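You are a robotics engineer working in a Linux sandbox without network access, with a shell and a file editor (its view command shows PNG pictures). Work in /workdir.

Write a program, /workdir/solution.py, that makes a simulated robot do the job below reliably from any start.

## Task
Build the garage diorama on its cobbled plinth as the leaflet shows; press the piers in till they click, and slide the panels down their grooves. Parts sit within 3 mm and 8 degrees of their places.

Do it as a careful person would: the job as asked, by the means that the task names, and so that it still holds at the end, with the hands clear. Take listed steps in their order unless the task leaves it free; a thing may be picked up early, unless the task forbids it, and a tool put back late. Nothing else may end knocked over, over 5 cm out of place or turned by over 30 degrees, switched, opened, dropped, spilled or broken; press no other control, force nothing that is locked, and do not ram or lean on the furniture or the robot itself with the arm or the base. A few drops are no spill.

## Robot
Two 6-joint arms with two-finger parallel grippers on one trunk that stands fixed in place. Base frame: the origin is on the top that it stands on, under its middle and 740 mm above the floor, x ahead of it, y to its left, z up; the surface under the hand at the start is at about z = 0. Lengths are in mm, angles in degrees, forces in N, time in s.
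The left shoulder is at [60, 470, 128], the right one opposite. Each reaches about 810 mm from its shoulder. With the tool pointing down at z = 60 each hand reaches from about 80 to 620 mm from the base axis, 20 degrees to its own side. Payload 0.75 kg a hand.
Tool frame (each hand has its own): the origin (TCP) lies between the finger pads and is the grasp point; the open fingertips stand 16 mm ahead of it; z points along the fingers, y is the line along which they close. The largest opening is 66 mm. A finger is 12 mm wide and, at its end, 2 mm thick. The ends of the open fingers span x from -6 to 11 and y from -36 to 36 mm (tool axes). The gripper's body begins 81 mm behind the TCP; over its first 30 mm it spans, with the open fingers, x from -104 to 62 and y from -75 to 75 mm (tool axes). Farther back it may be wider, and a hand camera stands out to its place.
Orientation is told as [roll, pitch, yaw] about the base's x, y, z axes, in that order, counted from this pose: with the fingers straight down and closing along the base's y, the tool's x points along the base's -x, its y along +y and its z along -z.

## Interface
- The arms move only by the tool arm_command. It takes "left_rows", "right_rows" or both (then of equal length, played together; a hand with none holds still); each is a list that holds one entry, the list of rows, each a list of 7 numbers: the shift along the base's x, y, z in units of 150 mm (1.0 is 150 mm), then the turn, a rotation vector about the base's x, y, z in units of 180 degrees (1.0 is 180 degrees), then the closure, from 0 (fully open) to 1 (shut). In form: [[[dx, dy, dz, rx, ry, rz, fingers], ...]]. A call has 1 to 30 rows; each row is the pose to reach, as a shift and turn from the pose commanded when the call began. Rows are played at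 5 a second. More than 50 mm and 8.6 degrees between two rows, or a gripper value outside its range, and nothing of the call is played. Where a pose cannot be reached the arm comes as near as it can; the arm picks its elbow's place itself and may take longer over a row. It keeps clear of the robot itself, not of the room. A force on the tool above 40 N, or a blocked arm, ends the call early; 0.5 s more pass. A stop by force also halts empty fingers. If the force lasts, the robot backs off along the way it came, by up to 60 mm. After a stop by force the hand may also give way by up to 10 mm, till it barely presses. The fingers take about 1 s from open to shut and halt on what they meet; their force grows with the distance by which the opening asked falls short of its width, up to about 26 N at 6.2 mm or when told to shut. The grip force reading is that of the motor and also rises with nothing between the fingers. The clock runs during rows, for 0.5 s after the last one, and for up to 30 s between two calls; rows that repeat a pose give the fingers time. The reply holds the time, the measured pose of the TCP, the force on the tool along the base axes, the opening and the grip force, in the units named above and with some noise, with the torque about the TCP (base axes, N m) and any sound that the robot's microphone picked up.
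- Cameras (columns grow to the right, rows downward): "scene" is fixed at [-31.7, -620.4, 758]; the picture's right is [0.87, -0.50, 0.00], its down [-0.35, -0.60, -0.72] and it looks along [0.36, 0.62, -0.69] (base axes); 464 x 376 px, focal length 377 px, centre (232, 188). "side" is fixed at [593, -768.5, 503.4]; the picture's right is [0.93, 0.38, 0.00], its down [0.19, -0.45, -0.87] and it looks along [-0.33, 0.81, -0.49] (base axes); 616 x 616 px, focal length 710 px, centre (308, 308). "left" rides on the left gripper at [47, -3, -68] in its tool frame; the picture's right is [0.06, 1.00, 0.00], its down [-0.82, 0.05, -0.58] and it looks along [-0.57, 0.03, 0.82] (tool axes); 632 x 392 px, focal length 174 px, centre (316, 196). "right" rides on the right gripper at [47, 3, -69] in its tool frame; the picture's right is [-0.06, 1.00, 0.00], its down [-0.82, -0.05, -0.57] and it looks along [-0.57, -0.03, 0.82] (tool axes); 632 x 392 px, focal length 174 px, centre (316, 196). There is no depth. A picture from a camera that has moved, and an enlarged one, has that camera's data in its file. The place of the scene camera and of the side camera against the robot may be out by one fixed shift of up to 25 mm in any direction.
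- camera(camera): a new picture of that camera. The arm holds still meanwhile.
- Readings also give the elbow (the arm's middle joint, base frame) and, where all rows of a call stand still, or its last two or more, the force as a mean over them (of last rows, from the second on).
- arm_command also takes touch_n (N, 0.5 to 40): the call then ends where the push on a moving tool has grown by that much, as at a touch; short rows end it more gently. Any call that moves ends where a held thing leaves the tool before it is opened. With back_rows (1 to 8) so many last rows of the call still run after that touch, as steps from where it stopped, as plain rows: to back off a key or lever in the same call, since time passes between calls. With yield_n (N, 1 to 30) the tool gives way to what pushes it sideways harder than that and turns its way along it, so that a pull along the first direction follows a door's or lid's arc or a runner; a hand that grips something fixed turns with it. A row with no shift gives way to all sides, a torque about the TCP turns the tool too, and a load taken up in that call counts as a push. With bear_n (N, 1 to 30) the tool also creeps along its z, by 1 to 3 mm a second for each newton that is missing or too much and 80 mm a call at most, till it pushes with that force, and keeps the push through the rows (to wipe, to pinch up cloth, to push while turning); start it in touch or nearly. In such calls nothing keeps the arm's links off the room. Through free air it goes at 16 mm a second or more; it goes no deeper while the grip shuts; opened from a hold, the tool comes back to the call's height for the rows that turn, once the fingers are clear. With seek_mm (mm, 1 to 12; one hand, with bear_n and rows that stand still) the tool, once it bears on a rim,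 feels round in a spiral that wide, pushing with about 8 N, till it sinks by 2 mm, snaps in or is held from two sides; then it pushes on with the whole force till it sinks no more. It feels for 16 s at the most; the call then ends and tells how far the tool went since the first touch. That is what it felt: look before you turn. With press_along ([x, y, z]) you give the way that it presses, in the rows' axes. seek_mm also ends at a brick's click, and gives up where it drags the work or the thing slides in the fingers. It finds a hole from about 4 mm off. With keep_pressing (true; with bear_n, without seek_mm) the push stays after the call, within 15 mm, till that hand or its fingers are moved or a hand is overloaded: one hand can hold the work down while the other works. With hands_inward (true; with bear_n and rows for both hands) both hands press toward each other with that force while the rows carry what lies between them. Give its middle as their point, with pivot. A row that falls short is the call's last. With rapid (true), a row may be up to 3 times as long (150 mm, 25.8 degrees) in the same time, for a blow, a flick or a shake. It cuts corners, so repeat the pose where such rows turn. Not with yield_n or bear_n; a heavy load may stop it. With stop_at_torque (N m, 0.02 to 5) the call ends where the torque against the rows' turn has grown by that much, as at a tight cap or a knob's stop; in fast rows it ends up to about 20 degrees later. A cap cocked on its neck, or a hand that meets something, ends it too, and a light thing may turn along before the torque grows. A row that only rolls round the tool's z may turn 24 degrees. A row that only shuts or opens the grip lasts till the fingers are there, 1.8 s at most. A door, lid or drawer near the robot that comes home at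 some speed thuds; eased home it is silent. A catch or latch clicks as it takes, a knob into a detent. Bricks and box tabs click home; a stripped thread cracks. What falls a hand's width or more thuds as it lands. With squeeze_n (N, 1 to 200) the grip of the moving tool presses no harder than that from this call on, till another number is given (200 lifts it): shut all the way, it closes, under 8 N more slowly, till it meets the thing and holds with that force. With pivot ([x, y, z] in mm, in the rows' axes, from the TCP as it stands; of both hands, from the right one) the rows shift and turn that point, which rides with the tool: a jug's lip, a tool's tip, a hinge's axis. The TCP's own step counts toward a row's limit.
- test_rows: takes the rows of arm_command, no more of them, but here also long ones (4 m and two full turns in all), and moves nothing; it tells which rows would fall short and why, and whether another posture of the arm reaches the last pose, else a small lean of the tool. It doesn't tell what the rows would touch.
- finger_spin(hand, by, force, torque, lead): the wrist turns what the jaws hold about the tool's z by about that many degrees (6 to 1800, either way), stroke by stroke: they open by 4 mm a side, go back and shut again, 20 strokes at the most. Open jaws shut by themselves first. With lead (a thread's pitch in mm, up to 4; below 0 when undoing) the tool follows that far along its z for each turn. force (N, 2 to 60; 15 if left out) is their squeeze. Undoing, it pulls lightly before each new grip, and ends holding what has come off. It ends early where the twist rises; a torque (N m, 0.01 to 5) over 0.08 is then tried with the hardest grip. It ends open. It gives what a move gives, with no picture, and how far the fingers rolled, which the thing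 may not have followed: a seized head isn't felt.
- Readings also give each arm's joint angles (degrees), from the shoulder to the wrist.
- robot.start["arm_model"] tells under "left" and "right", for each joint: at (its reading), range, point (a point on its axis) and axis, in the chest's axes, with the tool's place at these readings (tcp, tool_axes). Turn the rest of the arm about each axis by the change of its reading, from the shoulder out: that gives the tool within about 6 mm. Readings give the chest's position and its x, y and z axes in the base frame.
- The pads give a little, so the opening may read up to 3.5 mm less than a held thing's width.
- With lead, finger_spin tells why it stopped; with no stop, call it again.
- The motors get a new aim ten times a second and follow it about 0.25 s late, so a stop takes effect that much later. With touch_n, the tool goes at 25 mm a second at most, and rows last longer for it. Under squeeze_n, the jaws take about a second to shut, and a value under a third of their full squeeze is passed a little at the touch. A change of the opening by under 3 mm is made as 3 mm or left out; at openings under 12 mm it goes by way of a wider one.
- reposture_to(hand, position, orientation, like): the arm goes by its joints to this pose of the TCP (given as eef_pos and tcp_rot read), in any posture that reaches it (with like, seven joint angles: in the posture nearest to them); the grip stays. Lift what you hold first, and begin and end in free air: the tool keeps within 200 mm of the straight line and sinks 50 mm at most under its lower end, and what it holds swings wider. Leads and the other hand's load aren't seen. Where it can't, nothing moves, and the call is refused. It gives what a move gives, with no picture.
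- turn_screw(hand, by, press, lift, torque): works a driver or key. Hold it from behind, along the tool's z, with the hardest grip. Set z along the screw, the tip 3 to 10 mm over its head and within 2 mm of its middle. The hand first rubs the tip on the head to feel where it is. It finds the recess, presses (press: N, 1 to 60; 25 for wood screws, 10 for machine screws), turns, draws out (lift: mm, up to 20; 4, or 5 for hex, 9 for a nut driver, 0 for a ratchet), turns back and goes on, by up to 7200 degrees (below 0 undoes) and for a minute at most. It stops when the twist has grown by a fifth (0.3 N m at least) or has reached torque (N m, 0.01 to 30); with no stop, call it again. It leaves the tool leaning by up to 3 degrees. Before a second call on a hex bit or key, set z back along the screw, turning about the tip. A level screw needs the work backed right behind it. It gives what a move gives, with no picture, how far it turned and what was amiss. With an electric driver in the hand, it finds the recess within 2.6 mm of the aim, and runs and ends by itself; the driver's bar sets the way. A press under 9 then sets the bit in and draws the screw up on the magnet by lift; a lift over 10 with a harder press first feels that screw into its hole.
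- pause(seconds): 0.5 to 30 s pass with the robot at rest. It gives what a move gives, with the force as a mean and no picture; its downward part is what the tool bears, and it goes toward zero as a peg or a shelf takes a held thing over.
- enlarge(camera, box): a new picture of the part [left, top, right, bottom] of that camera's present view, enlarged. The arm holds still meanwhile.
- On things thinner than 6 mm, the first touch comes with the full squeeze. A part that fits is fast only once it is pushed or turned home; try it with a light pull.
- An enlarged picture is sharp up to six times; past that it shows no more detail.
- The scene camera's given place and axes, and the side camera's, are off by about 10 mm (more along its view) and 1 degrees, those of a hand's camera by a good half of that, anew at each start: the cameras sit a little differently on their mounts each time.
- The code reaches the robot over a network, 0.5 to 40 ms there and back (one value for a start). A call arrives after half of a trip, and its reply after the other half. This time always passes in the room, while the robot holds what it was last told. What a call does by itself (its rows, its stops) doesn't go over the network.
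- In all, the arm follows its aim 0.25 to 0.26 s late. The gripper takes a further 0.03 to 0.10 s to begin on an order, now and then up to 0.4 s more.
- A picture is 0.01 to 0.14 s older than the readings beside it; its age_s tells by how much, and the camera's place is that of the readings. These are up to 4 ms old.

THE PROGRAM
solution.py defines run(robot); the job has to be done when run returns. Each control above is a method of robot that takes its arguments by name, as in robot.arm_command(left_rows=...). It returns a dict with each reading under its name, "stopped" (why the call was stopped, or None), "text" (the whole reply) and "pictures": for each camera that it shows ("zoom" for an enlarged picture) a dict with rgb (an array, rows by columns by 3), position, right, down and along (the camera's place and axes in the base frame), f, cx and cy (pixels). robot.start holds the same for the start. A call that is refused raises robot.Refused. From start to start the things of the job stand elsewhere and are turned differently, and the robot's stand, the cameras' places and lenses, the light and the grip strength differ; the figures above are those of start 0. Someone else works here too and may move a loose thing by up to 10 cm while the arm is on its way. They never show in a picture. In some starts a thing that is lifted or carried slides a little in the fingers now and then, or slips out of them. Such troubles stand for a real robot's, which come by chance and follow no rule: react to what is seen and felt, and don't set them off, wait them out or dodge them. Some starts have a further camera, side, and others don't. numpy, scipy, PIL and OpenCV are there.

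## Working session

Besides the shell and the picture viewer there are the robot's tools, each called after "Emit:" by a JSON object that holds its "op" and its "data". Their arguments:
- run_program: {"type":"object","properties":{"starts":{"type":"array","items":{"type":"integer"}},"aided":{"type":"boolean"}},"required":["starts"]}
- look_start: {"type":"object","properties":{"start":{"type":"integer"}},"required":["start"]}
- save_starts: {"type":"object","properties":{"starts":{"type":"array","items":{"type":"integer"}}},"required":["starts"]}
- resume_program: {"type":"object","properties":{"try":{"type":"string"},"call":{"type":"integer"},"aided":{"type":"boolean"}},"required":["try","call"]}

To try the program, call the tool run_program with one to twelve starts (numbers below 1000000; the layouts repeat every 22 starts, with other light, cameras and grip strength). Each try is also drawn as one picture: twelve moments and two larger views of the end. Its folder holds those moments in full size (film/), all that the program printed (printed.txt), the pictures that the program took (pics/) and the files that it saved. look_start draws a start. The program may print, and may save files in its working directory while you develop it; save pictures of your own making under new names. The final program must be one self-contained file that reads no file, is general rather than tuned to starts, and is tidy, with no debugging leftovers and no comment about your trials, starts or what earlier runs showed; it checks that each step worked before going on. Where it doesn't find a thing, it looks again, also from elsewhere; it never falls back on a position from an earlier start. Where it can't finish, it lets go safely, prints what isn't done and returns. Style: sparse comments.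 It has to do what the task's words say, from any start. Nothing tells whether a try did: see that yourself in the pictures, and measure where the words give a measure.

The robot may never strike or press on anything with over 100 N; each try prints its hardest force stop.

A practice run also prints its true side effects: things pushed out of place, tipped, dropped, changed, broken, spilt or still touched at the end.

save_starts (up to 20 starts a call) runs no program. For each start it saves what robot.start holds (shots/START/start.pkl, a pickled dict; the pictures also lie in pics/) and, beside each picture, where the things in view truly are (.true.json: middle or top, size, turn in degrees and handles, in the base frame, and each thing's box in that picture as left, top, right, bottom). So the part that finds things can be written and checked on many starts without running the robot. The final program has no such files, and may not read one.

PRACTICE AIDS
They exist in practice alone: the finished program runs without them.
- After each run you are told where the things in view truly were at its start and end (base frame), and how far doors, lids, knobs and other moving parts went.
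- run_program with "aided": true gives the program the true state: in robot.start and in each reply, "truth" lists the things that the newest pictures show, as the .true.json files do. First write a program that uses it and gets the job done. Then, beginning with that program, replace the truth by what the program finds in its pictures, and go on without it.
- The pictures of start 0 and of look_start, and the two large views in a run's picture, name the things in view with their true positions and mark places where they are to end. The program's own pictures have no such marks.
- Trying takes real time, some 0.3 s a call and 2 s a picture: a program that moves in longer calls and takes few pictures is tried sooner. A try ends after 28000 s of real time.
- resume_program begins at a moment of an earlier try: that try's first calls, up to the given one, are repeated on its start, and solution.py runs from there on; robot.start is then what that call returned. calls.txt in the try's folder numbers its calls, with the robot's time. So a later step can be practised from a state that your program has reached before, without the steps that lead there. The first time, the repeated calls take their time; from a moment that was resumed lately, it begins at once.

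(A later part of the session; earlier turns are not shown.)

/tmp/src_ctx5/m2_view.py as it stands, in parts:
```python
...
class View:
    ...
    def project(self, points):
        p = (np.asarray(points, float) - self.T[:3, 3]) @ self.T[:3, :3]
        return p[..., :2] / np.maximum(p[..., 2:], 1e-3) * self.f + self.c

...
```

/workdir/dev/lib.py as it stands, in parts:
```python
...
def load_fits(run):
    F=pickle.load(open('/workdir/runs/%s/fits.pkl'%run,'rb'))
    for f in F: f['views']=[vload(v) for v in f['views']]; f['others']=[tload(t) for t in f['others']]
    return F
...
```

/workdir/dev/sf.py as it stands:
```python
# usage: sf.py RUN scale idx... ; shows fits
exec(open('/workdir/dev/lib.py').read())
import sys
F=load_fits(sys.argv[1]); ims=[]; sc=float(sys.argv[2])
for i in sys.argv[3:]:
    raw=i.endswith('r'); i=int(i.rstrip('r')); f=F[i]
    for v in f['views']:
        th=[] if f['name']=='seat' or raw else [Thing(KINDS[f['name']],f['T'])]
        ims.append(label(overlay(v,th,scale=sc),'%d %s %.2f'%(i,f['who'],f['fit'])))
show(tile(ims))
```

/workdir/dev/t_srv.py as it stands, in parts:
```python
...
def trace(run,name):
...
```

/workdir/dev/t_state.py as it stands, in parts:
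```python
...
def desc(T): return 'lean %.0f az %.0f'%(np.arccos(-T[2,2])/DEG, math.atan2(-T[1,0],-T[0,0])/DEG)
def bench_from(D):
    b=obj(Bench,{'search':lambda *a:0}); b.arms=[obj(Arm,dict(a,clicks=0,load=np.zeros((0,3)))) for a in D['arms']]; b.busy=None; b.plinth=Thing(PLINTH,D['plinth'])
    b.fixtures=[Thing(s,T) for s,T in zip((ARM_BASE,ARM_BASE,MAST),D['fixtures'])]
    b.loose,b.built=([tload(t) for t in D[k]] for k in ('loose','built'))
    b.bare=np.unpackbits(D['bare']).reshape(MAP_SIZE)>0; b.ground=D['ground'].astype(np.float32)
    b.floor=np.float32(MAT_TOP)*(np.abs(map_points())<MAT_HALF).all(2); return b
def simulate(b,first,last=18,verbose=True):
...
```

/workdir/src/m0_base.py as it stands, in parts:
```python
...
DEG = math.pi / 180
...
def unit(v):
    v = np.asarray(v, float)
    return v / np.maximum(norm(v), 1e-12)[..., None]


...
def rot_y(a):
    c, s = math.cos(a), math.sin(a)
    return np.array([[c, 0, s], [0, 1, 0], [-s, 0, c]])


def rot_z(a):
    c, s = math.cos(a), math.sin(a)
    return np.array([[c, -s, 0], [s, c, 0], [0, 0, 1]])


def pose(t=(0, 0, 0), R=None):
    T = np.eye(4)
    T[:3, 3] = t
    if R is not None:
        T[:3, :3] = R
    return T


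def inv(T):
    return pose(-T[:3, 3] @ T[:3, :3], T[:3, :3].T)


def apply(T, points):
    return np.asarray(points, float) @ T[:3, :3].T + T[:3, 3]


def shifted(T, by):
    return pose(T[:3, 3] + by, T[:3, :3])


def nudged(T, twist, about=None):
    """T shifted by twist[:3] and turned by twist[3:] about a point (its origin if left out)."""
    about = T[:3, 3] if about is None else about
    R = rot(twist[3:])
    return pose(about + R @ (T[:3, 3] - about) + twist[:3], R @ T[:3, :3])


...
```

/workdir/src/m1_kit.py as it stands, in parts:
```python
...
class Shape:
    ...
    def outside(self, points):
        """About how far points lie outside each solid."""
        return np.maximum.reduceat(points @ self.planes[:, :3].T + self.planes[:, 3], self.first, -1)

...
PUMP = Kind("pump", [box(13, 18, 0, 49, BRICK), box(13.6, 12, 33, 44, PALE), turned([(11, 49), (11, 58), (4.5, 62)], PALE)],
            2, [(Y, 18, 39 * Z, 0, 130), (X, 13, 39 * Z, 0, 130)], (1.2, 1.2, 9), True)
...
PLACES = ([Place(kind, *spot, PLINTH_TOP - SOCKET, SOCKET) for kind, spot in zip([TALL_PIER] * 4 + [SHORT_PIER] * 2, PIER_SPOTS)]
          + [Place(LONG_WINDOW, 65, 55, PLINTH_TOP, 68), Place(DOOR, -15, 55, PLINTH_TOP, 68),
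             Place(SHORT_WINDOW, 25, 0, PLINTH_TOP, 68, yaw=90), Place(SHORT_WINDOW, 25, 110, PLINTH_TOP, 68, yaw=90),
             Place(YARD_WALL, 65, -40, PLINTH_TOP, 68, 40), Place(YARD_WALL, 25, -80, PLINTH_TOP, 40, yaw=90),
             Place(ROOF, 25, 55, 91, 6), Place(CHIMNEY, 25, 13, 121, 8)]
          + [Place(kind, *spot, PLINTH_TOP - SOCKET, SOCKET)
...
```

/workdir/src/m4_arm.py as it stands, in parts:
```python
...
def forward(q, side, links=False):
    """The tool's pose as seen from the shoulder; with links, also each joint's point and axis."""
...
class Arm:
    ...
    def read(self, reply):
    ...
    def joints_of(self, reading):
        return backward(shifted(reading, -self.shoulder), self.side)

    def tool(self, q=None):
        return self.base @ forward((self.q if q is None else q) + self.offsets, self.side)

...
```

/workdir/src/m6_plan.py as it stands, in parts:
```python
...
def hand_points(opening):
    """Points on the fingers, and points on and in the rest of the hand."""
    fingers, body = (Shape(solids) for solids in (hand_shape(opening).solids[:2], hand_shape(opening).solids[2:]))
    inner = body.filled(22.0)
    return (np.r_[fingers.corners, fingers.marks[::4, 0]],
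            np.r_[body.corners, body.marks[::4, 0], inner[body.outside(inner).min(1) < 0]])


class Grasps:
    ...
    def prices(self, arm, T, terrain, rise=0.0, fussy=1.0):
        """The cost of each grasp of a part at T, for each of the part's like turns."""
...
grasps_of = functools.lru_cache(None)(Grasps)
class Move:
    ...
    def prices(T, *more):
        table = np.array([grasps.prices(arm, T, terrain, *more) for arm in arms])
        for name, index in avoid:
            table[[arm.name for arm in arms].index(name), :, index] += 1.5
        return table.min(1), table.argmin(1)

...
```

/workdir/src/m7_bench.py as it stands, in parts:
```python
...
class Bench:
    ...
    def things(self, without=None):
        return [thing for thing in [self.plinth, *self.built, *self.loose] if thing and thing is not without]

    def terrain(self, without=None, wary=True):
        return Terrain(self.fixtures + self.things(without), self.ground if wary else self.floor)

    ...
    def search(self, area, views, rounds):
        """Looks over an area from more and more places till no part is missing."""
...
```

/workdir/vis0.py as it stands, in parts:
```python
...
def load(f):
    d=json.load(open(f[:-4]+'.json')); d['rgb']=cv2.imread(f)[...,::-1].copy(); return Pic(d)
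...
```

View /workdir/v/a.png

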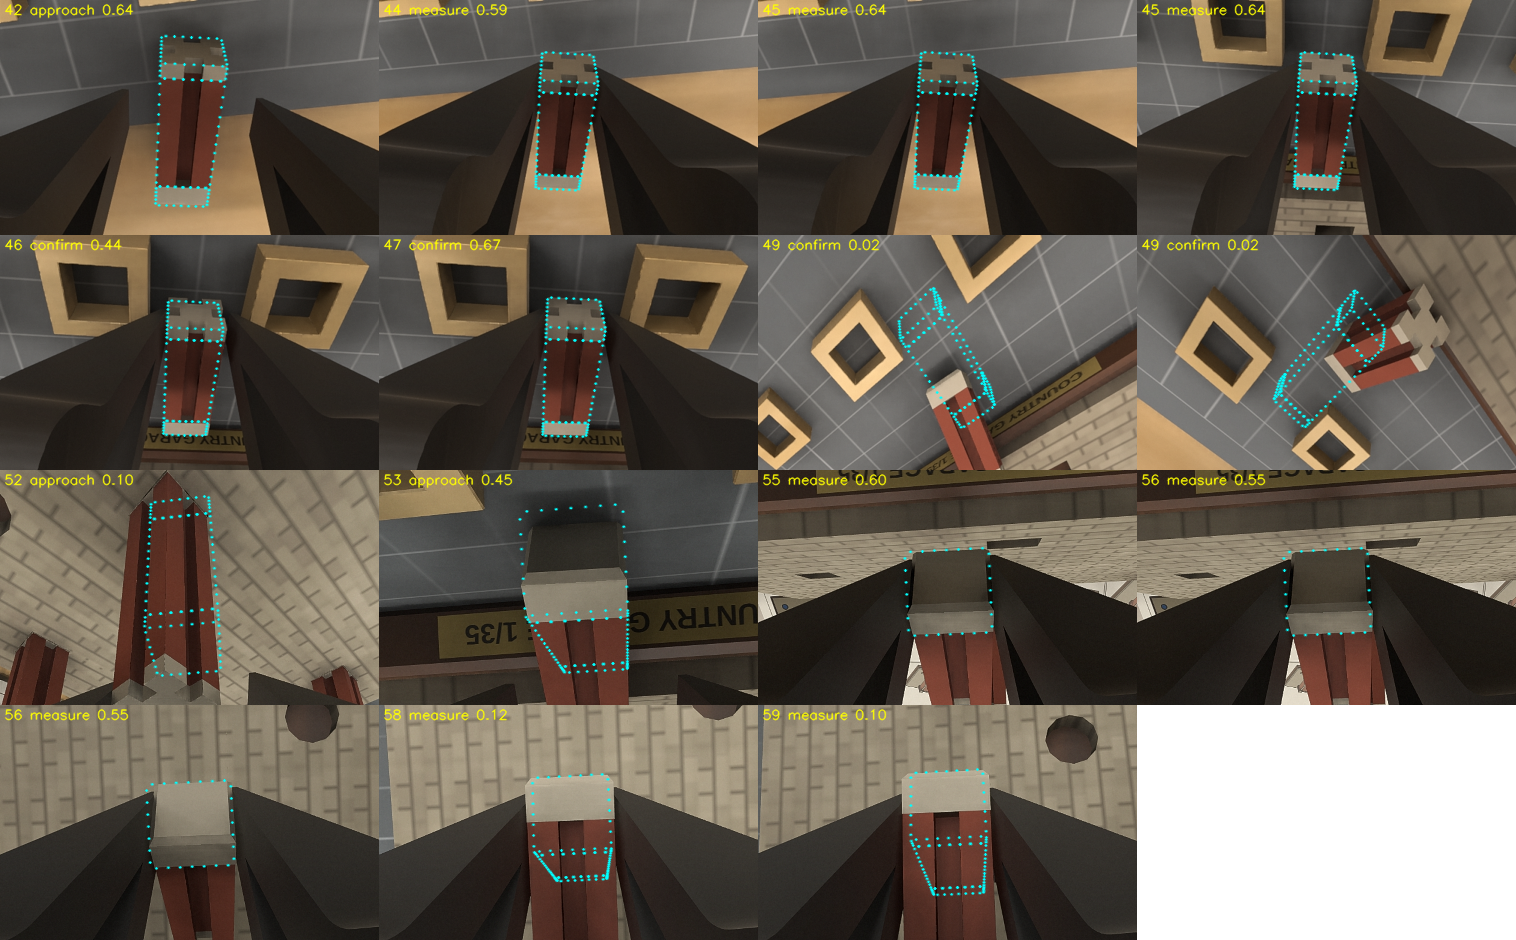

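```bash
cd /workdir && cat > dev/path.py <<'EOF'
# usage: path.py RUN STEP n0 n1 : hand poses per call, with least clearance to the things of that state
exec(open('/workdir/dev/t_state.py').read().split("if __name__")[0])
run,k,n0,n1=sys.argv[1],int(sys.argv[2]),int(sys.argv[3]),int(sys.argv[4])
b=bench_from(pickle.load(open('/workdir/runs/%s/states.pkl'%run,'rb'))[k]); L=pickle.load(open('/workdir/runs/%s/log.pkl'%run,'rb'))
arms={a.name:a for a in b.arms}
def clear(a,q,opening):
    T=a.tool(q); P=apply(T,np.concatenate(hand_points(round(opening))))
    _,pts,_=forward(q+a.offsets,a.side,True); pts=apply(a.base,pts); fore=pts[2]+np.linspace(0,1,15)[:,None]*(pts[3]-pts[2])
    out=[]
    for t in b.things():
        d=t.shape.outside(apply(inv(t.T),P)).min(); d2=t.shape.outside(apply(inv(t.T),fore)).min()-40
        out.append((min(d,d2),getattr(t.shape,'name','plinth')+('(arm)' if d2<d else '')))
    return min(out)
prev={}
for e in L:
    r=e['reply']
    if 'left_eef_pos' not in r: continue
    for n,a in arms.items():
        q0=a.q; a.read(r)
        if n0<=e['n']<=n1 and (n+'_rows' in e['args'] or e['args'].get('hand')==n):
            rows=e['args'].get(n+'_rows',[[]])[0]; T0=shifted(forward(q0,a.side),a.shoulder)
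            qs=[a.joints_of(nudged(T0,np.r_[np.array(x[:3])*150,np.array(x[3:6])*math.pi])) for x in rows]
            cs=[(*clear(a,q,a.opening),i+1) for i,q in enumerate(qs)] or [(*clear(a,a.q,a.opening),0)]
            c=min(cs); T=a.tool()
            print(e['n'],'%.0f'%r['time'],n,e['name'][:4],len(rows),'end',T[:3,3].round(),desc(T),'q',(a.q/DEG).round(),'w %.0f'%a.opening,'| clear %.0f %s row %d'%c,'F',a.force.round(),'STOP' if r['stopped'] else '')
            if len(sys.argv)>5 and e['n']==int(sys.argv[5]):
                for q,c in zip(qs,cs): T=a.tool(q); print('      ',T[:3,3].round(),desc(T),(q/DEG).round(),'%.0f %s %d'%c)
EOF
python3 dev/path.py 028_start133 5 254 312 258
```

```text
254 392 left arm_ 1 end [-98.  -1.  23.] lean 5 az 1 q [67. 33. 81. -2. 65. 70.] w 15 | clear 37 tall pier row 1 F [ 2. -5.  2.] 
255 398 left arm_ 1 end [-98.  -0.  23.] lean 5 az 1 q [67. 33. 81. -2. 65. 70.] w 19 | clear 23 tall pier row 1 F [ 2. -4.  2.] 
256 399 left arm_ 5 end [-98.   3.  30.] lean 5 az 1 q [67. 33. 79. -2. 68. 70.] w 19 | clear 37 tall pier row 1 F [  2.  -7. -21.] 
258 401 left arm_ 11 end [-90.  -0. 122.] lean 7 az 1 q [67. 33. 62. -2. 89. 68.] w 36 | clear 39 plinth row 1 F [ 2. -5.  4.] STOP
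       [-97.   1.  44.] lean 5 az 1 [67. 33. 76. -2. 72. 70.] 39 plinth 1
       [-96.   1.  74.] lean 5 az 1 [67. 32. 73. -2. 77. 69.] 46 plinth 2
       [-97.   2. 105.] lean 5 az 1 [67. 30. 70. -1. 82. 69.] 59 plinth 3
       [-98.   5. 135.] lean 5 az 1 [67. 28. 67. -1. 86. 68.] 88 plinth 4
       [-101.   11.  165.] lean 5 az 1 [67. 26. 64. -1. 91. 68.] 104 tall pier 5
       [-106.    8.  158.] lean 10 az 2 [70. 26. 67. -6. 88. 72.] 109 tall pier 6
       [-110.    4.  157.] lean 14 az 2 [ 72.  25.  68. -11.  86.  75.] 109 plinth 7
       [-114.   -1.  158.] lean 19 az 1 [ 75.  25.  70. -16.  84.  78.] 110 plinth 8
       [-120.   -7.  160.] lean 24 az 1 [ 78.  24.  72. -21.  81.  82.] 113 plinth 9
       [-118.   -8.  116.] lean 24 az 0 [ 77.  27.  76. -21.  77.  84.] 71 plinth 10
       [-118.   -8.  116.] lean 24 az 0 [ 77.  27.  76. -21.  77.  84.] 71 plinth 11
259 402 left repo 0 end [-89.  -0. 122.] lean 6 az 1 q [66. 33. 62. -2. 89. 68.] w 35 | clear 75 plinth row 0 F [ 4. -7.  2.] 
260 404 left arm_ 10 end [-116.  -17.  150.] lean 25 az -45 q [ 73.  15.  88. -11.  55.  34.] w 66 | clear 81 plinth row 1 F [  5. -14.   1.] 
262 408 left arm_ 18 end [-50. -16. 151.] lean 25 az -135 q [ 52.  32.  61.  28.  83. -85.] w 66 | clear 39 tall pier row 16 F [-10.  12.  -4.] 
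264 410 left arm_ 1 end [-50. -16. 151.] lean 25 az -135 q [ 52.  32.  61.  28.  83. -85.] w 66 | clear 45 tall pier row 1 F [ 3. -6.  1.] 
265 410 left arm_ 1 end [-50. -16. 151.] lean 25 az -135 q [ 52.  32.  61.  28.  83. -85.] w 66 | clear 44 tall pier row 1 F [ 4. -5.  0.] 
266 412 left arm_ 5 end [-49. -17. 170.] lean 25 az -135 q [ 52.  32.  58.  28.  86. -83.] w 66 | clear 53 tall pier row 1 F [-4.  4. -6.] 
267 414 left arm_ 9 end [-98.  53. 150.] lean 25 az -180 q [  54.   27.   69.   24.   98. -126.] w 66 | clear 55 tall pier row 1 F [  9. -14.  -0.] 
269 418 left arm_ 16 end [-163.  118.  150.] lean 25 az -90 q [ 61. -11. 121.  18.  49. -37.] w 66 | clear 79 tall pier row 1 F [ 5. -8.  1.] 
271 424 left arm_ 26 end [-164.  -13.  150.] lean 25 az 45 q [ 81.  37.  52. -17. 105. 123.] w 66 | clear 91 yard panel row 1 F [-3. 18. -4.] 
273 428 left arm_ 19 end [-90. 400. 231.] lean 0 az 0 q [ 14. -28. 116.   3.  92.  14.] w 66 | clear 85 tall pier row 4 F [ 6. -2.  6.] 
274 432 right arm_ 17 end [ -97. -156.  146.] lean 25 az 90 q [ 49.  -4. 114.  22.  54. -48.] w 66 | clear 63 lantern row 8 F [-6. -6. -1.] 
276 436 right arm_ 17 end [ 34. -88. 151.] lean 0 az 180 q [  49.   34.   54.    2.   93. -128.] w 66 | clear 47 tall pier row 16 F [-11. -12.  -4.] 
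278 442 right arm_ 24 end [-188. -122.  156.] lean 20 az 36 q [ 82.   5. 100. -19.  79.  56.] w 66 | clear 49 tall pier row 1 F [ 2. 11.  0.] 
279 444 right arm_ 7 end [-226. -154.  150.] lean 25 az -0 q [ 91.  -3. 112. -24.  75. 102.] w 66 | clear 104 drum row 4 F [-0.  9.  1.] 
281 450 right arm_ 16 end [ 33.   8. 100.] lean 27 az 49 q [56. 32. 71. -3. 51. 13.] w 29 | clear 0 tall pier row 15 F [2. 2. 4.] 
283 450 right arm_ 1 end [ 35.   9. 104.] lean 28 az 49 q [56. 32. 71. -3. 51. 12.] w 29 | clear 6 tall pier row 1 F [-6. -9. -2.] 
284 451 right arm_ 1 end [ 35.   9. 105.] lean 28 az 49 q [56. 32. 71. -3. 51. 12.] w 41 | clear 5 tall pier row 1 F [ -8. -12.  -2.] 
285 453 right arm_ 5 end [ 37.  12. 126.] lean 28 az 48 q [56. 32. 67. -2. 55. 12.] w 41 | clear 15 tall pier row 1 F [ 2.  2. -6.] 
286 456 right arm_ 13 end [-53.   0. 148.] lean 0 az -0 q [62. 42. 40.  2. 99. 65.] w 66 | clear 37 tall pier row 7 F [ -5. -12.  -3.] 
288 460 right arm_ 17 end [  12. -130.  149.] lean 25 az 90 q [ 40.  12.  93.  24.  62. -56.] w 66 | clear 47 tall pier row 4 F [9. 8. 1.] 
290 465 right arm_ 17 end [ -89. -399.  230.] lean 0 az 0 q [ 21. -25. 114.   2.  92.  24.] w 66 | clear 67 short pier row 1 F [4. 3. 3.] 
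291 469 left arm_ 17 end [-119.  118.  151.] lean 25 az -90 q [ 54.  -7. 116.  21.  51. -45.] w 66 | clear 71 tall pier row 12 F [1. 0. 5.] 
293 471 left arm_ 10 end [ 10. 182. 151.] lean 0 az -135 q [ 41.  11.  91.   3.  79. -95.] w 66 | clear 43 tall pier row 9 F [-8.  7. -4.] 
295 473 left arm_ 6 end [143. 185. 150.] lean 25 az -135 q [  22.   40.   47.   26.  101. -110.] w 66 | clear 39 tall pier row 4 F [-18.   7.  -4.] 
297 479 left arm_ 28 end [-120.  118.  150.] lean 25 az -0 q [ 74.   0. 108. -23.  67.  83.] w 66 | clear 36 tall pier row 8 F [  4. -12.   1.] 
299 483 left arm_ 6 end [-121.  -13.  151.] lean 25 az 0 q [ 78.  24.  75. -22.  77.  83.] w 66 | clear 92 yard panel row 1 F [-3. 13. -4.] 
301 486 left arm_ 16 end [ 12.  53. 150.] lean 0 az 90 q [ 52.  30.  60.   3.  89. 141.] w 66 | clear 37 tall pier row 9 F [-9. 13. -4.] 
303 492 left arm_ 23 end [138.  53. 148.] lean 24 az -45 q [41. 31. 63.  5. 62. -5.] w 66 | clear 23 tall pier row 14 F [-8.  7. -1.] 
305 495 left arm_ 15 end [-89. 399. 230.] lean 0 az -0 q [ 14. -28. 116.   3.  92.  13.] w 66 | clear 60 tall pier row 1 F [ 7. -2.  3.] 
306 498 right arm_ 12 end [-118. -131.  148.] lean 25 az 45 q [ 66.  -5. 115. -10.  49.  30.] w 66 | clear 62 lantern row 6 F [-0. -1.  4.] 
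308 502 right arm_ 13 end [ 209. -198.  151.] lean 25 az 44 q [ 26.  30.  64.  10.  63. -18.] w 66 | clear 73 short pier row 11 F [-13.  -6.  -4.] 
310 504 right arm_ 12 end [141. -64. 157.] lean 25 az -0 q [ 49.  43.  40. -17.  81.  52.] w 66 | clear 51 tall pier row 11 F [ 9. 12.  4.] 
312 511 right arm_ 14 end [-79.  -3.  46.] lean 56 az -4 q [ 83.  40.  82. -59.  72. 118.] w 29 | clear 20 plinth row 13 F [0. 2. 4.] 
```

```bash
cd /workdir && ls runs/028_start133/film/ && cat mont.py | head -20 && python3 - <<'EOF'
import cv2,glob,numpy as np
fs=sorted(glob.glob('/workdir/runs/028_start133/film/*'))
ims=[cv2.imread(f) for f in fs[3:7]]
print([i.shape for i in ims])
ims=[cv2.resize(i[i.shape[0]//2:,i.shape[1]//4:],None,fx=2,fy=2,interpolation=cv2.INTER_CUBIC) for i in ims]
cv2.imwrite('/workdir/v/a.png',np.vstack([np.hstack(ims[:2]),np.hstack(ims[2:])]))
EOF
python3 dev/path.py 028_start133 4 208 233
```

```text
00_0s.png
01_41s.png
02_86s.png
03_157s.png
04_258s.png
05_368s.png
06_511s.png
07_699s.png
08_907s.png
09_1124s.png
10_1321s.png
11_1538s.png
import sys,cv2,numpy as np
def mont(files,cols,out,scale=1.0,labels=None):
    ims=[cv2.imread(f) if isinstance(f,str) else f for f in files]
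    ims=[cv2.resize(i,None,fx=scale,fy=scale,interpolation=cv2.INTER_CUBIC if scale>1 else cv2.INTER_AREA) for i in ims]
    h=max(i.shape[0] for i in ims);w=max(i.shape[1] for i in ims)
    rows=(len(ims)+cols-1)//cols
    M=np.zeros((rows*h,cols*w,3),np.uint8)
    for k,i in enumerate(ims):
        r,c=divmod(k,cols);M[r*h:r*h+i.shape[0],c*w:c*w+i.shape[1]]=i
        if labels: cv2.putText(M,str(labels[k]),(c*w+3,r*h+16),0,0.55,(0,255,255),2)
    cv2.imwrite(out,M)
if __name__=='__main__':
    out=sys.argv[1];cols=int(sys.argv[2]);sc=float(sys.argv[3])
    mont(sys.argv[4:],cols,out,sc,[f.split('/')[1]+'/'+f.split('/')[-1][:-4] if '/' in f else f for f in sys.argv[4:]])
[(400, 640, 3), (400, 640, 3), (400, 640, 3), (400, 640, 3)]
209 327 left arm_ 21 end [-90. 400. 230.] lean 0 az -0 q [ 13. -28. 116.   3.  92.  13.] w 29 | clear 37 tall pier row 1 F [ 5. -2.  5.] 
210 333 right arm_ 29 end [-149. -104.   49.] lean 31 az 160 q [  53.   21.  103.   36.   68. -121.] w 29 | clear 9 short pier row 28 F [-3. -6.  1.] 
212 335 right arm_ 4 end [-150. -104.   26.] lean 31 az 161 q [  53.   23.  105.   38.   64. -124.] w 29 | clear 2 short pier row 3 F [2. 2. 4.] 
213 336 right arm_ 1 end [-149. -104.   26.] lean 31 az 161 q [  53.   23.  105.   38.   64. -124.] w 15 | clear -1 short pier row 1 F [1. 3. 4.] 
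215 337 right arm_ 5 end [-149. -104.   50.] lean 31 az 161 q [  53.   20.  104.   37.   67. -121.] w 15 | clear 2 short pier row 1 F [ 0.  0. -6.] 
217 343 right arm_ 24 end [-10. -72. 117.] lean 40 az 20 q [40. 23. 89. 45. 64.  5.] w 15 | clear 30 short pier row 1 F [-8. -7.  0.] 
218 347 right arm_ 18 end [110. -90.  88.] lean 48 az -90 q [30. 31. 84. 57. 53. 92.] w 15 | clear 31 chimney row 17 F [1. 1. 4.] 
222 349 right arm_ 3 end [110. -90.  79.] lean 48 az -90 q [30. 32. 84. 58. 52. 90.] w 15 | clear 33 chimney row 1 F [2. 0. 4.] 
223 350 right repo 0 end [111. -89.  78.] lean 48 az -89 q [30. 32. 84. 58. 52. 89.] w 15 | clear 35 chimney row 0 F [-2.  0.  3.] 
224 350 right repo 0 end [110. -90.  77.] lean 48 az -89 q [30. 32. 85. 58. 52. 89.] w 15 | clear 34 chimney row 0 F [ 7.  3. -0.] 
225 351 right arm_ 1 end [110. -90.  73.] lean 48 az -90 q [30. 33. 85. 59. 52. 89.] w 15 | clear 24 plinth row 1 F [-6. -4.  3.] 
226 352 right arm_ 3 end [110. -90.  69.] lean 48 az -90 q [30. 33. 85. 59. 52. 89.] w 15 | clear 28 plinth row 3 F [-4. -2.  3.] 
228 354 right arm_ 3 end [111. -89.  66.] lean 48 az -90 q [30. 34. 85. 60. 51. 88.] w 15 | clear 21 plinth row 2 F [ 2. -0.  8.] 
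229 354 right arm_ 1 end [111. -89.  65.] lean 48 az -90 q [30. 34. 85. 60. 51. 88.] w 15 | clear 33 roof row 1 F [ 1.  0. -0.] 
230 355 right arm_ 1 end [111. -89.  65.] lean 48 az -90 q [30. 34. 85. 60. 51. 88.] w 29 | clear 23 plinth row 1 F [ 1.  1. -0.] 
231 357 right arm_ 5 end [111. -89.  92.] lean 48 az -90 q [30. 31. 84. 58. 53. 92.] w 29 | clear 36 chimney row 2 F [ 1.  0. -7.] 
```

View /workdir/v/a.png

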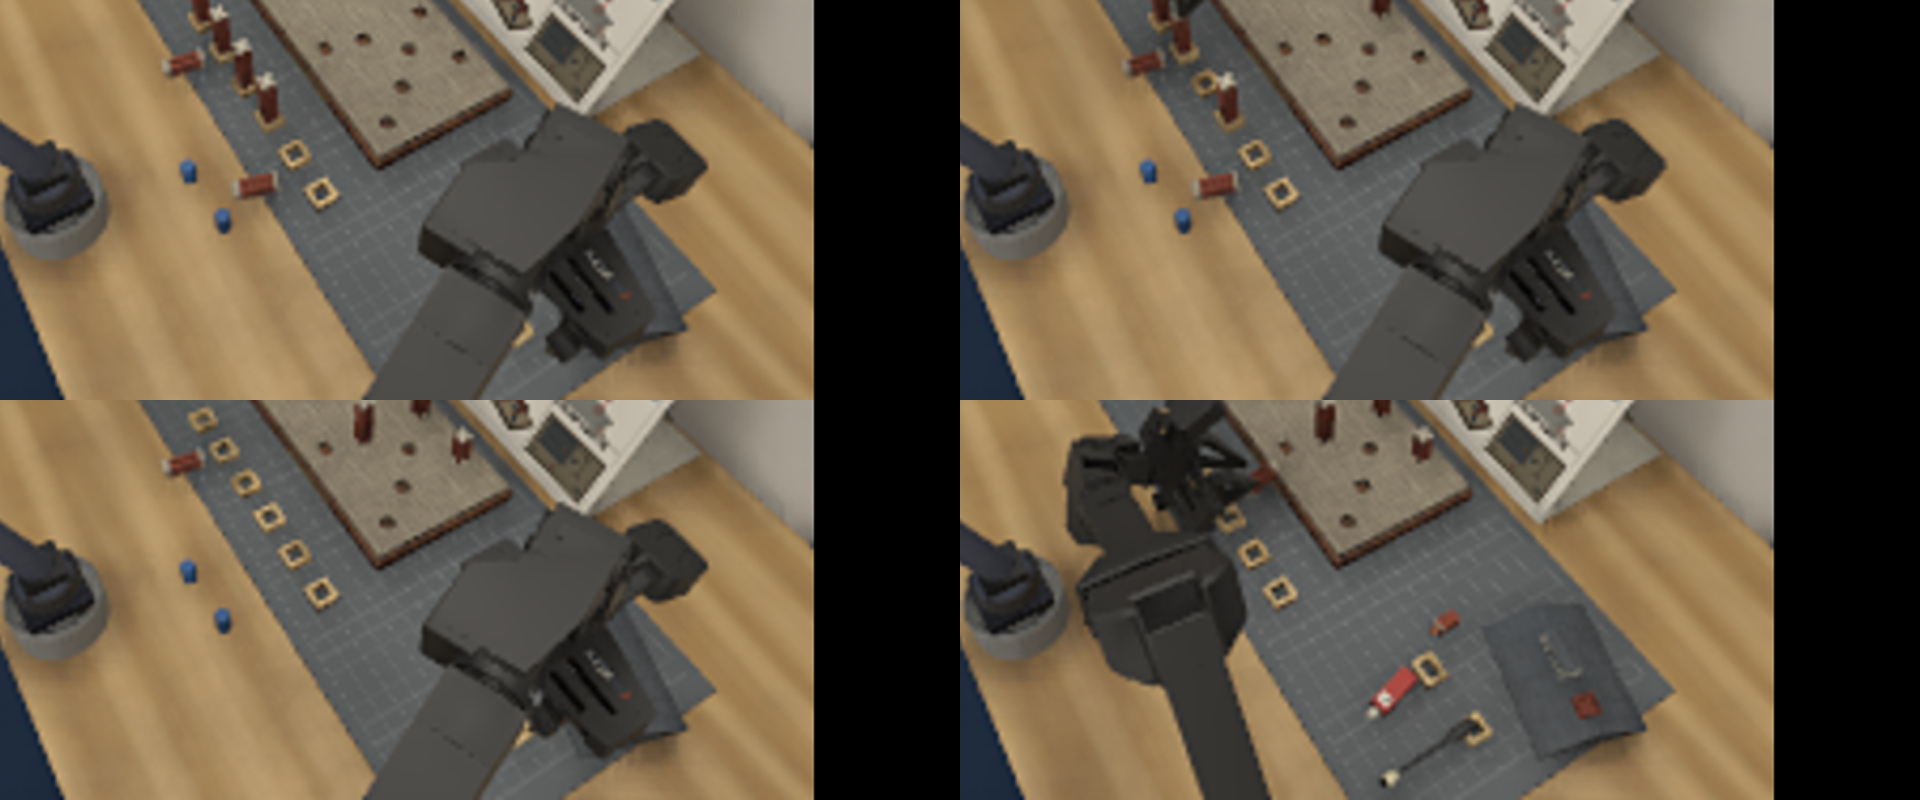

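```bash
cd /workdir && grep -v "settle" runs/028_start133/trace.txt | sed -n '/does not go into/,$p' | grep  "MOVE\|TROUBLE\|stopped\|SLIP\|searched\|GIVE\|====\|pump \[\|chimney \[\|low match\|heard" | cut -c1-170 | head -70; echo; grep -v "settle" runs/028_start139/trace.txt | sed -n '/==== step 15/,$p' | cut -c1-170 | head -14
```

```text
 714  841.0    TROUBLE in insert the short pier does not go into its seat
 714  841.0    GIVE BACK True
 732  877.9 searched [-115. -252.  186.   68.] 6 views; missing []
 732  877.9       chimney [  27.2 -228.7   22.1] up [-0.   -0.01  1.  ] yaw 41 fit 0.69
 732  877.9       pump [ -29.9 -289.6   36.7] up [0.   0.01 1.  ] yaw 180 fit 0.48
 732  877.9 MOVE short pier right cost 3.9 [ 24. -88.  37.] lean 25 az -35 -> [ 32. -79.  21.] lean 65 az 90 goal 
 753  907.4    !!  heard: snap
 758  911.0 ==== step 6 long window panel
 758  911.0 MOVE long window panel left cost 0.9 [120. 355.  39.] lean 25 az 90 -> [113.  56.  29.] lean 25 az -90 goal 
 766  926.8    !! stopped in row 1 (left hand): the force on the tool passed its limit at 40 N (the readings are from after the stop); the commanded pose is now the measu
 767  927.5    GIVE BACK False
 780  944.9 searched [-31. 201. 260. 507.] 5 views; missing []
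 780  944.9       chimney [  27.2 -228.7   22.1] up [-0.   -0.01  1.  ] yaw 41 fit 0.69
 780  944.9       pump [ -29.9 -289.6   36.7] up [0.   0.01 1.  ] yaw 180 fit 0.48
 780  944.9 MOVE long window panel left cost 1.2 [125. 356.  39.] lean 30 az 88 -> [113.  56.  29.] lean 30 az -90 goal 
 806  983.5    !!  heard: pop
 807  984.2    !!  heard: snap
 811  986.7 ==== step 7 door panel
 811  986.7 MOVE door panel left cost 0.2 [ 45. 355.  39.] lean 10 az 90 -> [32. 56. 29.] lean 10 az -90 goal 
 819  999.2    SLIP [0.3  1.44 0.49] down [0.18 0.98] m 0.27
 840 1022.1 ==== step 8 short window panel
 840 1022.1 MOVE short window panel left cost 1.3 [ 46. 228.  39.] lean 30 az -90 -> [72.  1. 29.] lean 30 az -0 goal 
 862 1046.6    !!  heard: pop
 863 1047.5    !!  heard: snap
 866 1049.1 ==== step 9 short window panel
 866 1049.1 MOVE short window panel left cost 0.2 [120. 229.  39.] lean 10 az 90 -> [ 73. 111.  29.] lean 10 az -0 goal 
 875 1063.2    SLIP [0.8  3.27 0.12] down [0.17 0.99] m 0.68
 895 1078.9 ==== step 10 yard panel
 895 1078.9 MOVE yard panel left cost 4.4 [-39. 236.  24.] lean 5 az 90 -> [-120.    0.    5.] lean 5 az 0 STATION 
 913 1100.5 MOVE yard panel right cost 1.3 [-120.   -0.   23.] lean 30 az -0 -> [112. -39.  29.] lean 30 az 90 goal 
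 944 1137.6    !!  heard: pop
 945 1138.3    !!  heard: snap
 955 1146.0 ==== step 11 yard panel
 955 1146.0 MOVE yard panel left cost 3.7 [-39. 355.  23.] lean 5 az 90 -> [-150.  -15.    5.] lean 5 az -90 STATION 
 975 1175.9 MOVE yard panel right cost 0.3 [-150.  -16.   23.] lean 15 az 90 -> [ 71. -80.  29.] lean 15 az -0 goal 
 987 1198.0    SLIP [0.72 2.67 0.02] down [0.25 0.97] m 0.79
 999 1207.2 ==== step 12 roof
 999 1207.2 MOVE roof right cost 2.7 [  75. -363.   29.] lean 50 az 73 -> [72. 56. 91.] lean 50 az 90 goal 
1008 1224.1    SLIP [ 0.82  0.95 -4.07] down [0.76 0.65] m 0.24
1018 1231.0    !!  heard: pop
1019 1231.7    !!  heard: snap
1025 1235.9    low match 0.26
1029 1239.5    !!  heard: pop, pop, pop
1031 1241.2    !!  heard: snap, snap, snap
1034 1242.7 ==== step 13 chimney
1034 1242.7 MOVE chimney right cost 2.2 [  27. -229.   22.] lean 35 az -49 -> [ 73.  14. 121.] lean 35 az 90 goal 
1037 1251.7    TROUBLE in approach the chimney has moved
1037 1251.7    GIVE BACK False
1050 1270.3 searched [-126. -379.  177.  -75.] 5 views; missing []
1050 1270.3       pump [ -29.9 -289.6   36.7] up [0.   0.01 1.  ] yaw 180 fit 0.48
1050 1270.3       chimney [  12.1 -247.2   11.9] up [-0.95  0.31  0.03] yaw 171 fit 0.57
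1050 1270.3 MOVE chimney right cost 7.7 [  12. -247.   12.] lean 3 az -18 -> [  15. -255.   12.] lean 5 az 180 STATION 
1070 1303.5 MOVE chimney right cost 4.4 [  33. -255.   12.] lean 18 az -0 -> [ 73.  14. 121.] lean 72 az 90 goal 
1106 1344.5    !!  heard: pop, pop, pop
1107 1345.7    !!  heard: pop
1108 1346.6    !!  heard: snap
1109 1346.6    SLIP [1.87 0.88 0.67] down [0.96 0.27] m 0.55
1136 1371.8    !!  heard: snap, snap
1141 1377.3    !!  heard: pop
1142 1378.1    !!  heard: snap
1150 1395.4    !!  heard: snap
1151 1397.1 ==== step 14 drum
1151 1397.1 MOVE drum right cost 1.1 [-220.  -43.   13.] lean 20 az 31 -> [ 69. -39.  21.] lean 20 az 90 goal 
1154 1408.0    TROUBLE in approach the drum has moved
1154 1408.0    GIVE BACK False
1171 1451.2 searched [-372. -193.  -70.  108.] 6 views; missing []
1171 1451.2       pump [ -29.9 -289.6   36.7] up [0.   0.01 1.  ] yaw 180 fit 0.48
1171 1451.2 MOVE drum right cost 1.3 [-215. -115.   13.] lean 12 az -46 -> [ 69. -39.  21.] lean 12 az 90 goal 
1190 1478.8    low match 0.29
1196 1483.2 ==== step 15 drum

 688  864.5 ==== step 15 drum
 688  864.5 MOVE drum right cost 4.5 [-188. -103.    8.] lean 25 az -6 -> [ -10. -111.   21.] lean 65 az 105 goal 
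 690  871.4    fit#153 approach 0.68 [-0.06  0.41 -0.05  0.03  0.17 -0.35]
 690  871.4    fit#154 approach 0.69 [-0.02  0.25 -0.01 -0.02 -0.28 -0.33]
 690  871.4    TROUBLE in approach the drum lies the other way round
 690  871.4 MOVE drum right cost 6.8 [-188. -103.    8.] lean 5 az 173 -> [-150. -150.   13.] lean 5 az 90 STATION 
 693  879.9    fit#155 approach 0.38 [ 0.18 -0.02 -0.01 -0.03 -0.13  0.06]
 693  879.9    fit#156 approach 0.41 [ 0.02 -0.02 -0.02 -0.01 -0.01 -0.  ]
 693  879.9    TROUBLE in approach the drum lies the other way round
 693  879.9 MOVE drum right cost 4.5 [-188. -103.    8.] lean 25 az -7 -> [ -10. -111.   21.] lean 65 az 105 goal 
 696  888.3    fit#157 approach 0.69 [-0.01  0.06 -0.02  0.04  0.11 -0.  ]
 696  888.3    fit#158 approach 0.70 [ 0.07  0.05  0.01  0.01 -0.21  0.  ]
 696  888.3    TROUBLE in approach the drum lies the other way round
 696  888.3 MOVE drum right cost 6.8 [-188. -103.    8.] lean 5 az 173 -> [-150. -150.   13.] lean 5 az 90 STATION 
```

```bash
cd /workdir && python3 dev/sf.py 028_start139 1.2 153r 155r 157r 159r; grep -v "settle" runs/028_start133/trace.txt | sed -n '/==== step 16/,$p' | cut -c1-170 | head -20;  grep  "^ 7[56][0-9]" runs/028_start133/trace.txt | cut -c1-150 | tail -12; grep  "^11[57][0-9]" runs/028_start133/trace.txt | cut -c1-150 | tail -14
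```

```text
1218 1505.5 ==== step 16 pump
1218 1505.5 MOVE pump right cost 1.2 [ -30. -290.   37.] lean 20 az 180 -> [-13.  14.  21.] lean 20 az -1 goal 
1220 1512.4    fit#200 approach 0.05 [ 0.72 -0.14 -0.04  0.01 -0.05  0.03]
1220 1512.4    TROUBLE in approach the pump has moved
1220 1512.4    GIVE BACK False
1233 1530.9 searched [-180. -440.  121. -139.] 5 views; missing []
1233 1530.9       lantern [ -29.6 -359.5   58.2] up [ 0. -0.  1.] yaw 8 fit 0.53
1233 1530.9       pump [ -79.9 -290.4   11.6] up [-0.97 -0.25  0.01] yaw 146 fit 0.61
1233 1530.9    TROUBLE in choose no pump is within reach
 753  907.4    !!  heard: snap
 753  907.4    slide True [-0.17 -0.81  0.14 -0.25 -0.02 -0.31] F [1.4 2.8 9.9] unlatched -1
 758  911.0    fit#87 track 0.72 [ 0.44  0.17 -0.05  0.14 -0.02  0.04]
 758  911.0    fit#88 confirm 0.77 [-0.05  0.25 -0.12  0.13  0.08  0.04]
 758  911.0    fit#89 confirm 0.72 [-0.06  0.   -3.88  0.56  0.04  0.06]
 758  911.0    fit#90 confirm 0.21 [-0.08  0.01 -0.26  0.02  0.26  0.01]
 758  911.0 ==== step 6 long window panel
 758  911.0 MOVE long window panel left cost 0.9 [120. 355.  39.] lean 25 az 90 -> [113.  56.  29.] lean 25 az -90 goal 
 761  922.2    fit#91 approach 0.25 [-1.2   1.57  0.04  0.16  0.03  0.19]
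 766  926.8    !! stopped in row 1 (left hand): the force on the tool passed its limit at 40 N (the readings are from after the stop); the commanded p
 767  927.5    TROUBLE in settle the left arm met something
 767  927.5    GIVE BACK False
1151 1397.1 MOVE drum right cost 1.1 [-220.  -43.   13.] lean 20 az 31 -> [ 69. -39.  21.] lean 20 az 90 goal 
1154 1408.0    fit#183 approach 0.01 [ 0.03 -0.02  0.    0.   -0.   -0.  ]
1154 1408.0    TROUBLE in approach the drum has moved
1154 1408.0    GIVE BACK False
1171 1451.2 searched [-372. -193.  -70.  108.] 6 views; missing []
1171 1451.2       drum [-215.1 -114.9   12.6] up [ 0. -0.  1.] yaw -1 fit 0.57
1171 1451.2       lantern [ -29.6 -359.5   58.2] up [ 0. -0.  1.] yaw 8 fit 0.53
1171 1451.2       pump [ -29.9 -289.6   36.7] up [0.   0.01 1.  ] yaw 180 fit 0.48
1171 1451.2       drum [-224.5   43.2   12.9] up [-0.  0.  1.] yaw -3 fit 0.58
1171 1451.2 MOVE drum right cost 1.3 [-215. -115.   13.] lean 12 az -46 -> [ 69. -39.  21.] lean 12 az 90 goal 
1174 1461.9    fit#184 approach 0.46 [ 0.09  0.22  0.03 -0.01  0.08  0.23]
1175 1463.3         settle True 0 [ 0.49 -0.63 -0.57 -0.16 -0.01 -0.22] q3 105
1179 1466.2    fit#185 measure 0.39 [-0.22  0.3   0.01  0.02  0.09 -0.04]
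1179 1466.2    took w 15.2 [-1.13  0.3  -0.04  0.02  0.06 -0.04]
```

View /workdir/v/a.png

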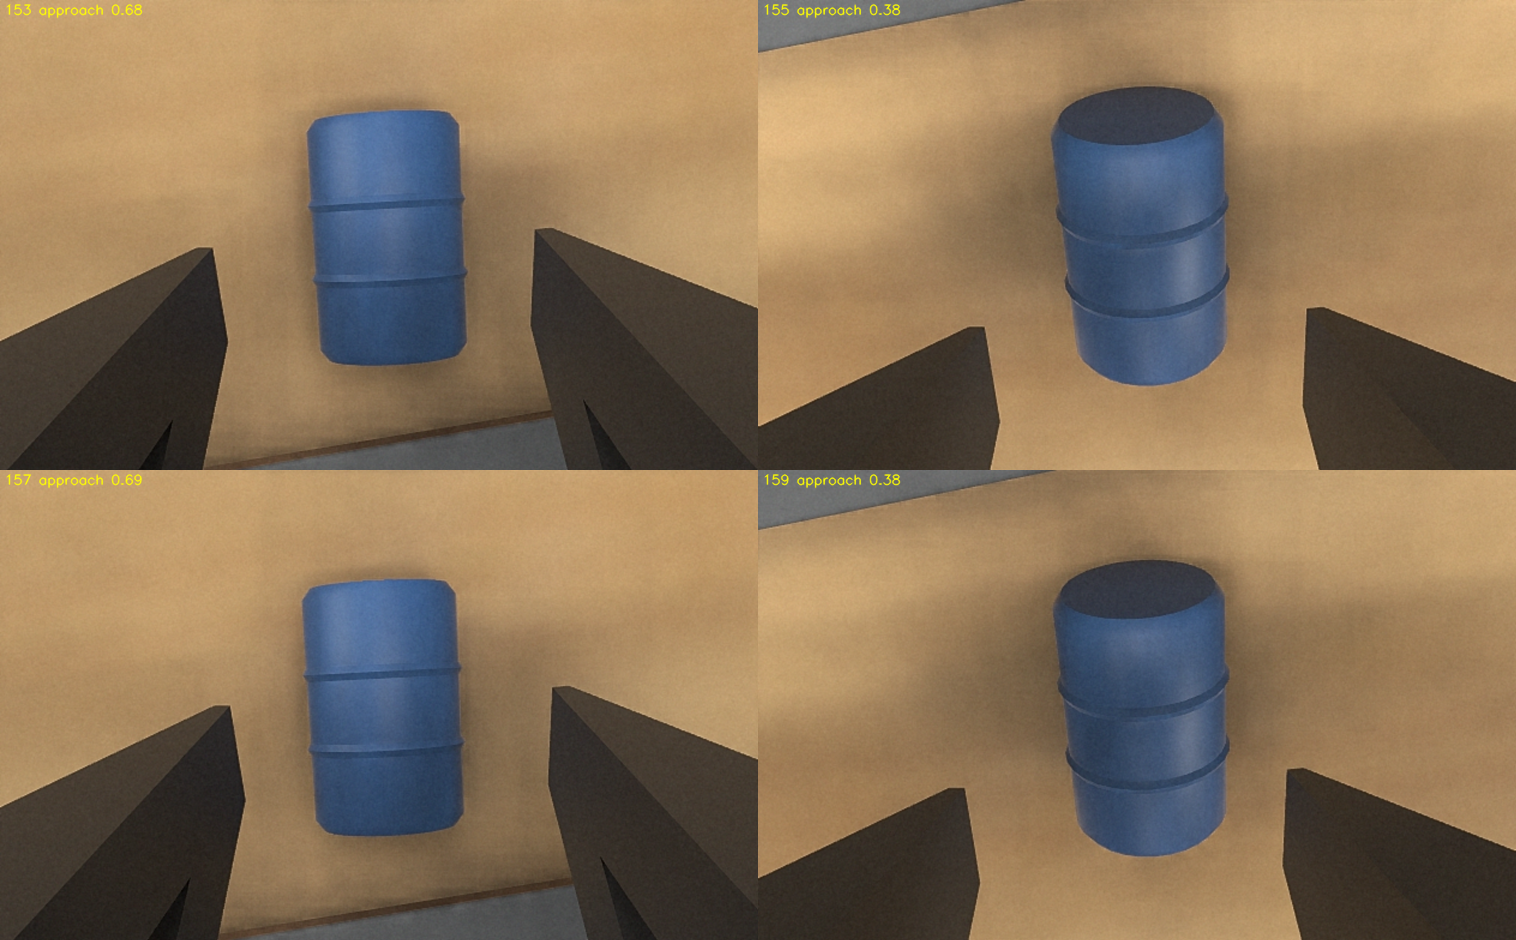

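```bash
cd /workdir && cat > /tmp/t1.py <<'EOF'
exec(open('/workdir/dev/t_state.py').read().split("if __name__")[0])
F=load_fits('028_start139'); f=F[153]; v=f['views'][0]; T=f['T']
eye=apply(inv(T),v.T[:3,3]); n=unit(eye*[1,1,0]); side=np.cross(Z,n)
for s in (1,-1):
    zs=np.arange(-2,28,0.1); 
    prof=[]
    for z in zs:
        r=np.arange(5,10,0.05); P=apply(T,s*side*r[:,None]+z*Z); uv=v.project(P).astype(np.float32)
        c=cv2.remap(v.rgb.astype(np.float32),uv[None],None,cv2.INTER_LINEAR)[0]; b=c[:,2]-c[:,0]; prof.append(5+0.05*np.clip((b+60)/90,0,1).sum())
    print(np.round(prof[::5],1))
D=pickle.load(open('/workdir/runs/028_start133/states.pkl','rb'))[16]; b=bench_from(D)
pump=[t for t in b.loose if t.shape is PUMP][0]
R=rot_z(math.atan2(-0.25,-0.97))@rot_y(math.pi/2); pump.T=pose(np.array([-79.9,-290.4,11.6])-R@PUMP.middle,R)
g=grasps_of(PUMP); ter=b.terrain(pump); goal=b.plinth.T@PLACES[16].T
for a in b.arms:
    src=g.prices(a,pump.T,ter).min(0); dst=g.prices(a,goal,ter,22,2).min(0)
    lean=np.degrees(np.arctan2(g.poses[:,0,2]+g.poses[:,1,2],-g.poses[:,2,2]))
    print(a.name,'src',[(int(w),int(l),round(c,1)) for w,l,c in zip(g.widths,lean,src) if c<np.inf]); print('  dst',[(int(w),int(l)) for w,l,c in zip(g.widths,lean,dst) if c<np.inf][::2])
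simulate(b,16,17)
EOF
OMP_NUM_THREADS=1 python3 /tmp/t1.py
```

```text
[5.  5.  5.  5.8 7.5 7.9 8.2 8.3 8.3 8.3 8.3 8.3 8.3 8.3 8.3 8.3 8.3 8.4 8.4 8.4 8.4 8.5 8.7 8.5 8.4 8.5 8.4 8.4 8.4 8.4 8.4 8.4 8.4 8.4 8.4 8.4 8.4 8.5 8.7 8.5 8.4 8.4 8.4 8.4 8.4 8.3 8.3 8.3 8.3 8.3 8.3 8.3 8.2 8.2
 8.2 7.9 7.5 6.7 5.2 5.1]
[5.  5.  5.  5.7 7.4 7.8 8.1 8.3 8.3 8.3 8.3 8.3 8.3 8.3 8.3 8.4 8.4 8.4 8.4 8.4 8.4 8.5 8.7 8.5 8.5 8.5 8.5 8.5 8.5 8.5 8.5 8.6 8.5 8.5 8.5 8.5 8.5 8.6 8.8 8.6 8.5 8.5 8.5 8.5 8.5 8.5 8.5 8.4 8.4 8.4 8.4 8.4 8.4 8.4
 8.3 8.  7.7 7.1 5.6 5.6]
left src []
  dst [(18, -54), (18, -47), (18, -40), (18, -32), (18, -24), (18, -17), (18, -9), (18, -2), (18, 5), (18, 12), (18, 20), (18, 27), (18, 35), (18, 42), (18, 50), (18, 57), (18, 65), (18, 72)]
right src [(18, -92, np.float64(1.8)), (18, -85, np.float64(1.0)), (18, 87, np.float64(0.9)), (18, 95, np.float64(1.8))]
  dst [(18, -54), (18, -47), (18, -40), (18, -32), (18, -24), (18, -17), (18, -9), (18, -2), (18, 5), (18, 12), (18, 20), (18, 27), (18, 35), (18, 42), (18, 50), (18, 57), (18, 65), (18, 72)]
NO PLAN no pump is within reach
```

```bash
cd /workdir && cat > dev/stats.py <<'EOF'
import re,sys,glob,collections,numpy as np
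S=collections.defaultdict(list)
for d in sys.argv[1:]:
    kind=None; last=None
    for l in open(d+'/trace.txt'):
        m=re.search(r'MOVE (.*?) (left|right)',l)
        if m: kind=m.group(1)
        m=re.match(r' *(\d+) .*fit#\d+ (\w+) ([\d.]+)',l)
        if m:
            k=(m.group(2),kind); v=float(m.group(3))
            if last==(k,m.group(1)): S[k][-1]=max(S[k][-1],v)
            else: S[k].append(v)
            last=(k,m.group(1))
for k in sorted(S): x=np.sort(S[k]); print('%-10s %-19s n=%-3d'%(*k,len(x)),x[:4],'med %.2f'%np.median(x))
EOF
python3 dev/stats.py runs/026_start11[378] runs/028_start13[49] | grep -v "^measure"
```

```text
approach   chimney             n=5   [0.57 0.58 0.61 0.64] med 0.61
approach   door panel          n=5   [0.41 0.45 0.47 0.49] med 0.47
approach   drum                n=17  [0.4  0.41 0.41 0.42] med 0.45
approach   lantern             n=3   [0.36 0.48 0.58] med 0.48
approach   long window panel   n=5   [0.38 0.42 0.43 0.44] med 0.43
approach   pump                n=3   [0.43 0.43 0.44] med 0.43
approach   roof                n=5   [0.4  0.48 0.52 0.52] med 0.52
approach   short pier          n=15  [0.53 0.55 0.6  0.63] med 0.67
approach   short window panel  n=10  [0.36 0.37 0.43 0.44] med 0.45
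approach   tall pier           n=20  [0.42 0.42 0.46 0.46] med 0.50
approach   yard panel          n=18  [0.16 0.36 0.39 0.44] med 0.50
confirm    chimney             n=5   [0.57 0.57 0.58 0.65] med 0.58
confirm    door panel          n=5   [0.45 0.48 0.52 0.58] med 0.52
confirm    drum                n=7   [0.52 0.53 0.54 0.55] med 0.55
confirm    lantern             n=3   [0.59 0.6  0.61] med 0.60
confirm    long window panel   n=5   [0.36 0.44 0.46 0.48] med 0.46
confirm    pump                n=3   [0.57 0.58 0.59] med 0.58
confirm    roof                n=5   [0.46 0.48 0.53 0.53] med 0.53
confirm    short pier          n=16  [0.41 0.47 0.53 0.55] med 0.69
confirm    short window panel  n=10  [0.46 0.46 0.5  0.51] med 0.53
confirm    tall pier           n=20  [0.54 0.56 0.56 0.58] med 0.63
confirm    yard panel          n=19  [0.07 0.18 0.46 0.47] med 0.53
sight_seat chimney             n=5   [0.51 0.53 0.54 0.57] med 0.54
track      chimney             n=9   [0.   0.   0.   0.63] med 0.70
track      door panel          n=10  [0.61 0.61 0.65 0.66] med 0.69
track      drum                n=16  [0.43 0.51 0.53 0.53] med 0.59
track      lantern             n=8   [0.63 0.7  0.71 0.72] med 0.72
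track      long window panel   n=10  [0.57 0.59 0.64 0.65] med 0.68
track      pump                n=6   [0.63 0.65 0.65 0.65] med 0.65
track      roof                n=8   [0.   0.   0.59 0.61] med 0.62
track      short pier          n=23  [0.59 0.6  0.65 0.69] med 0.71
track      short window panel  n=20  [0.54 0.54 0.57 0.6 ] med 0.64
track      tall pier           n=40  [0.57 0.59 0.62 0.64] med 0.73
track      yard panel          n=16  [0.61 0.63 0.64 0.64] med 0.67
```

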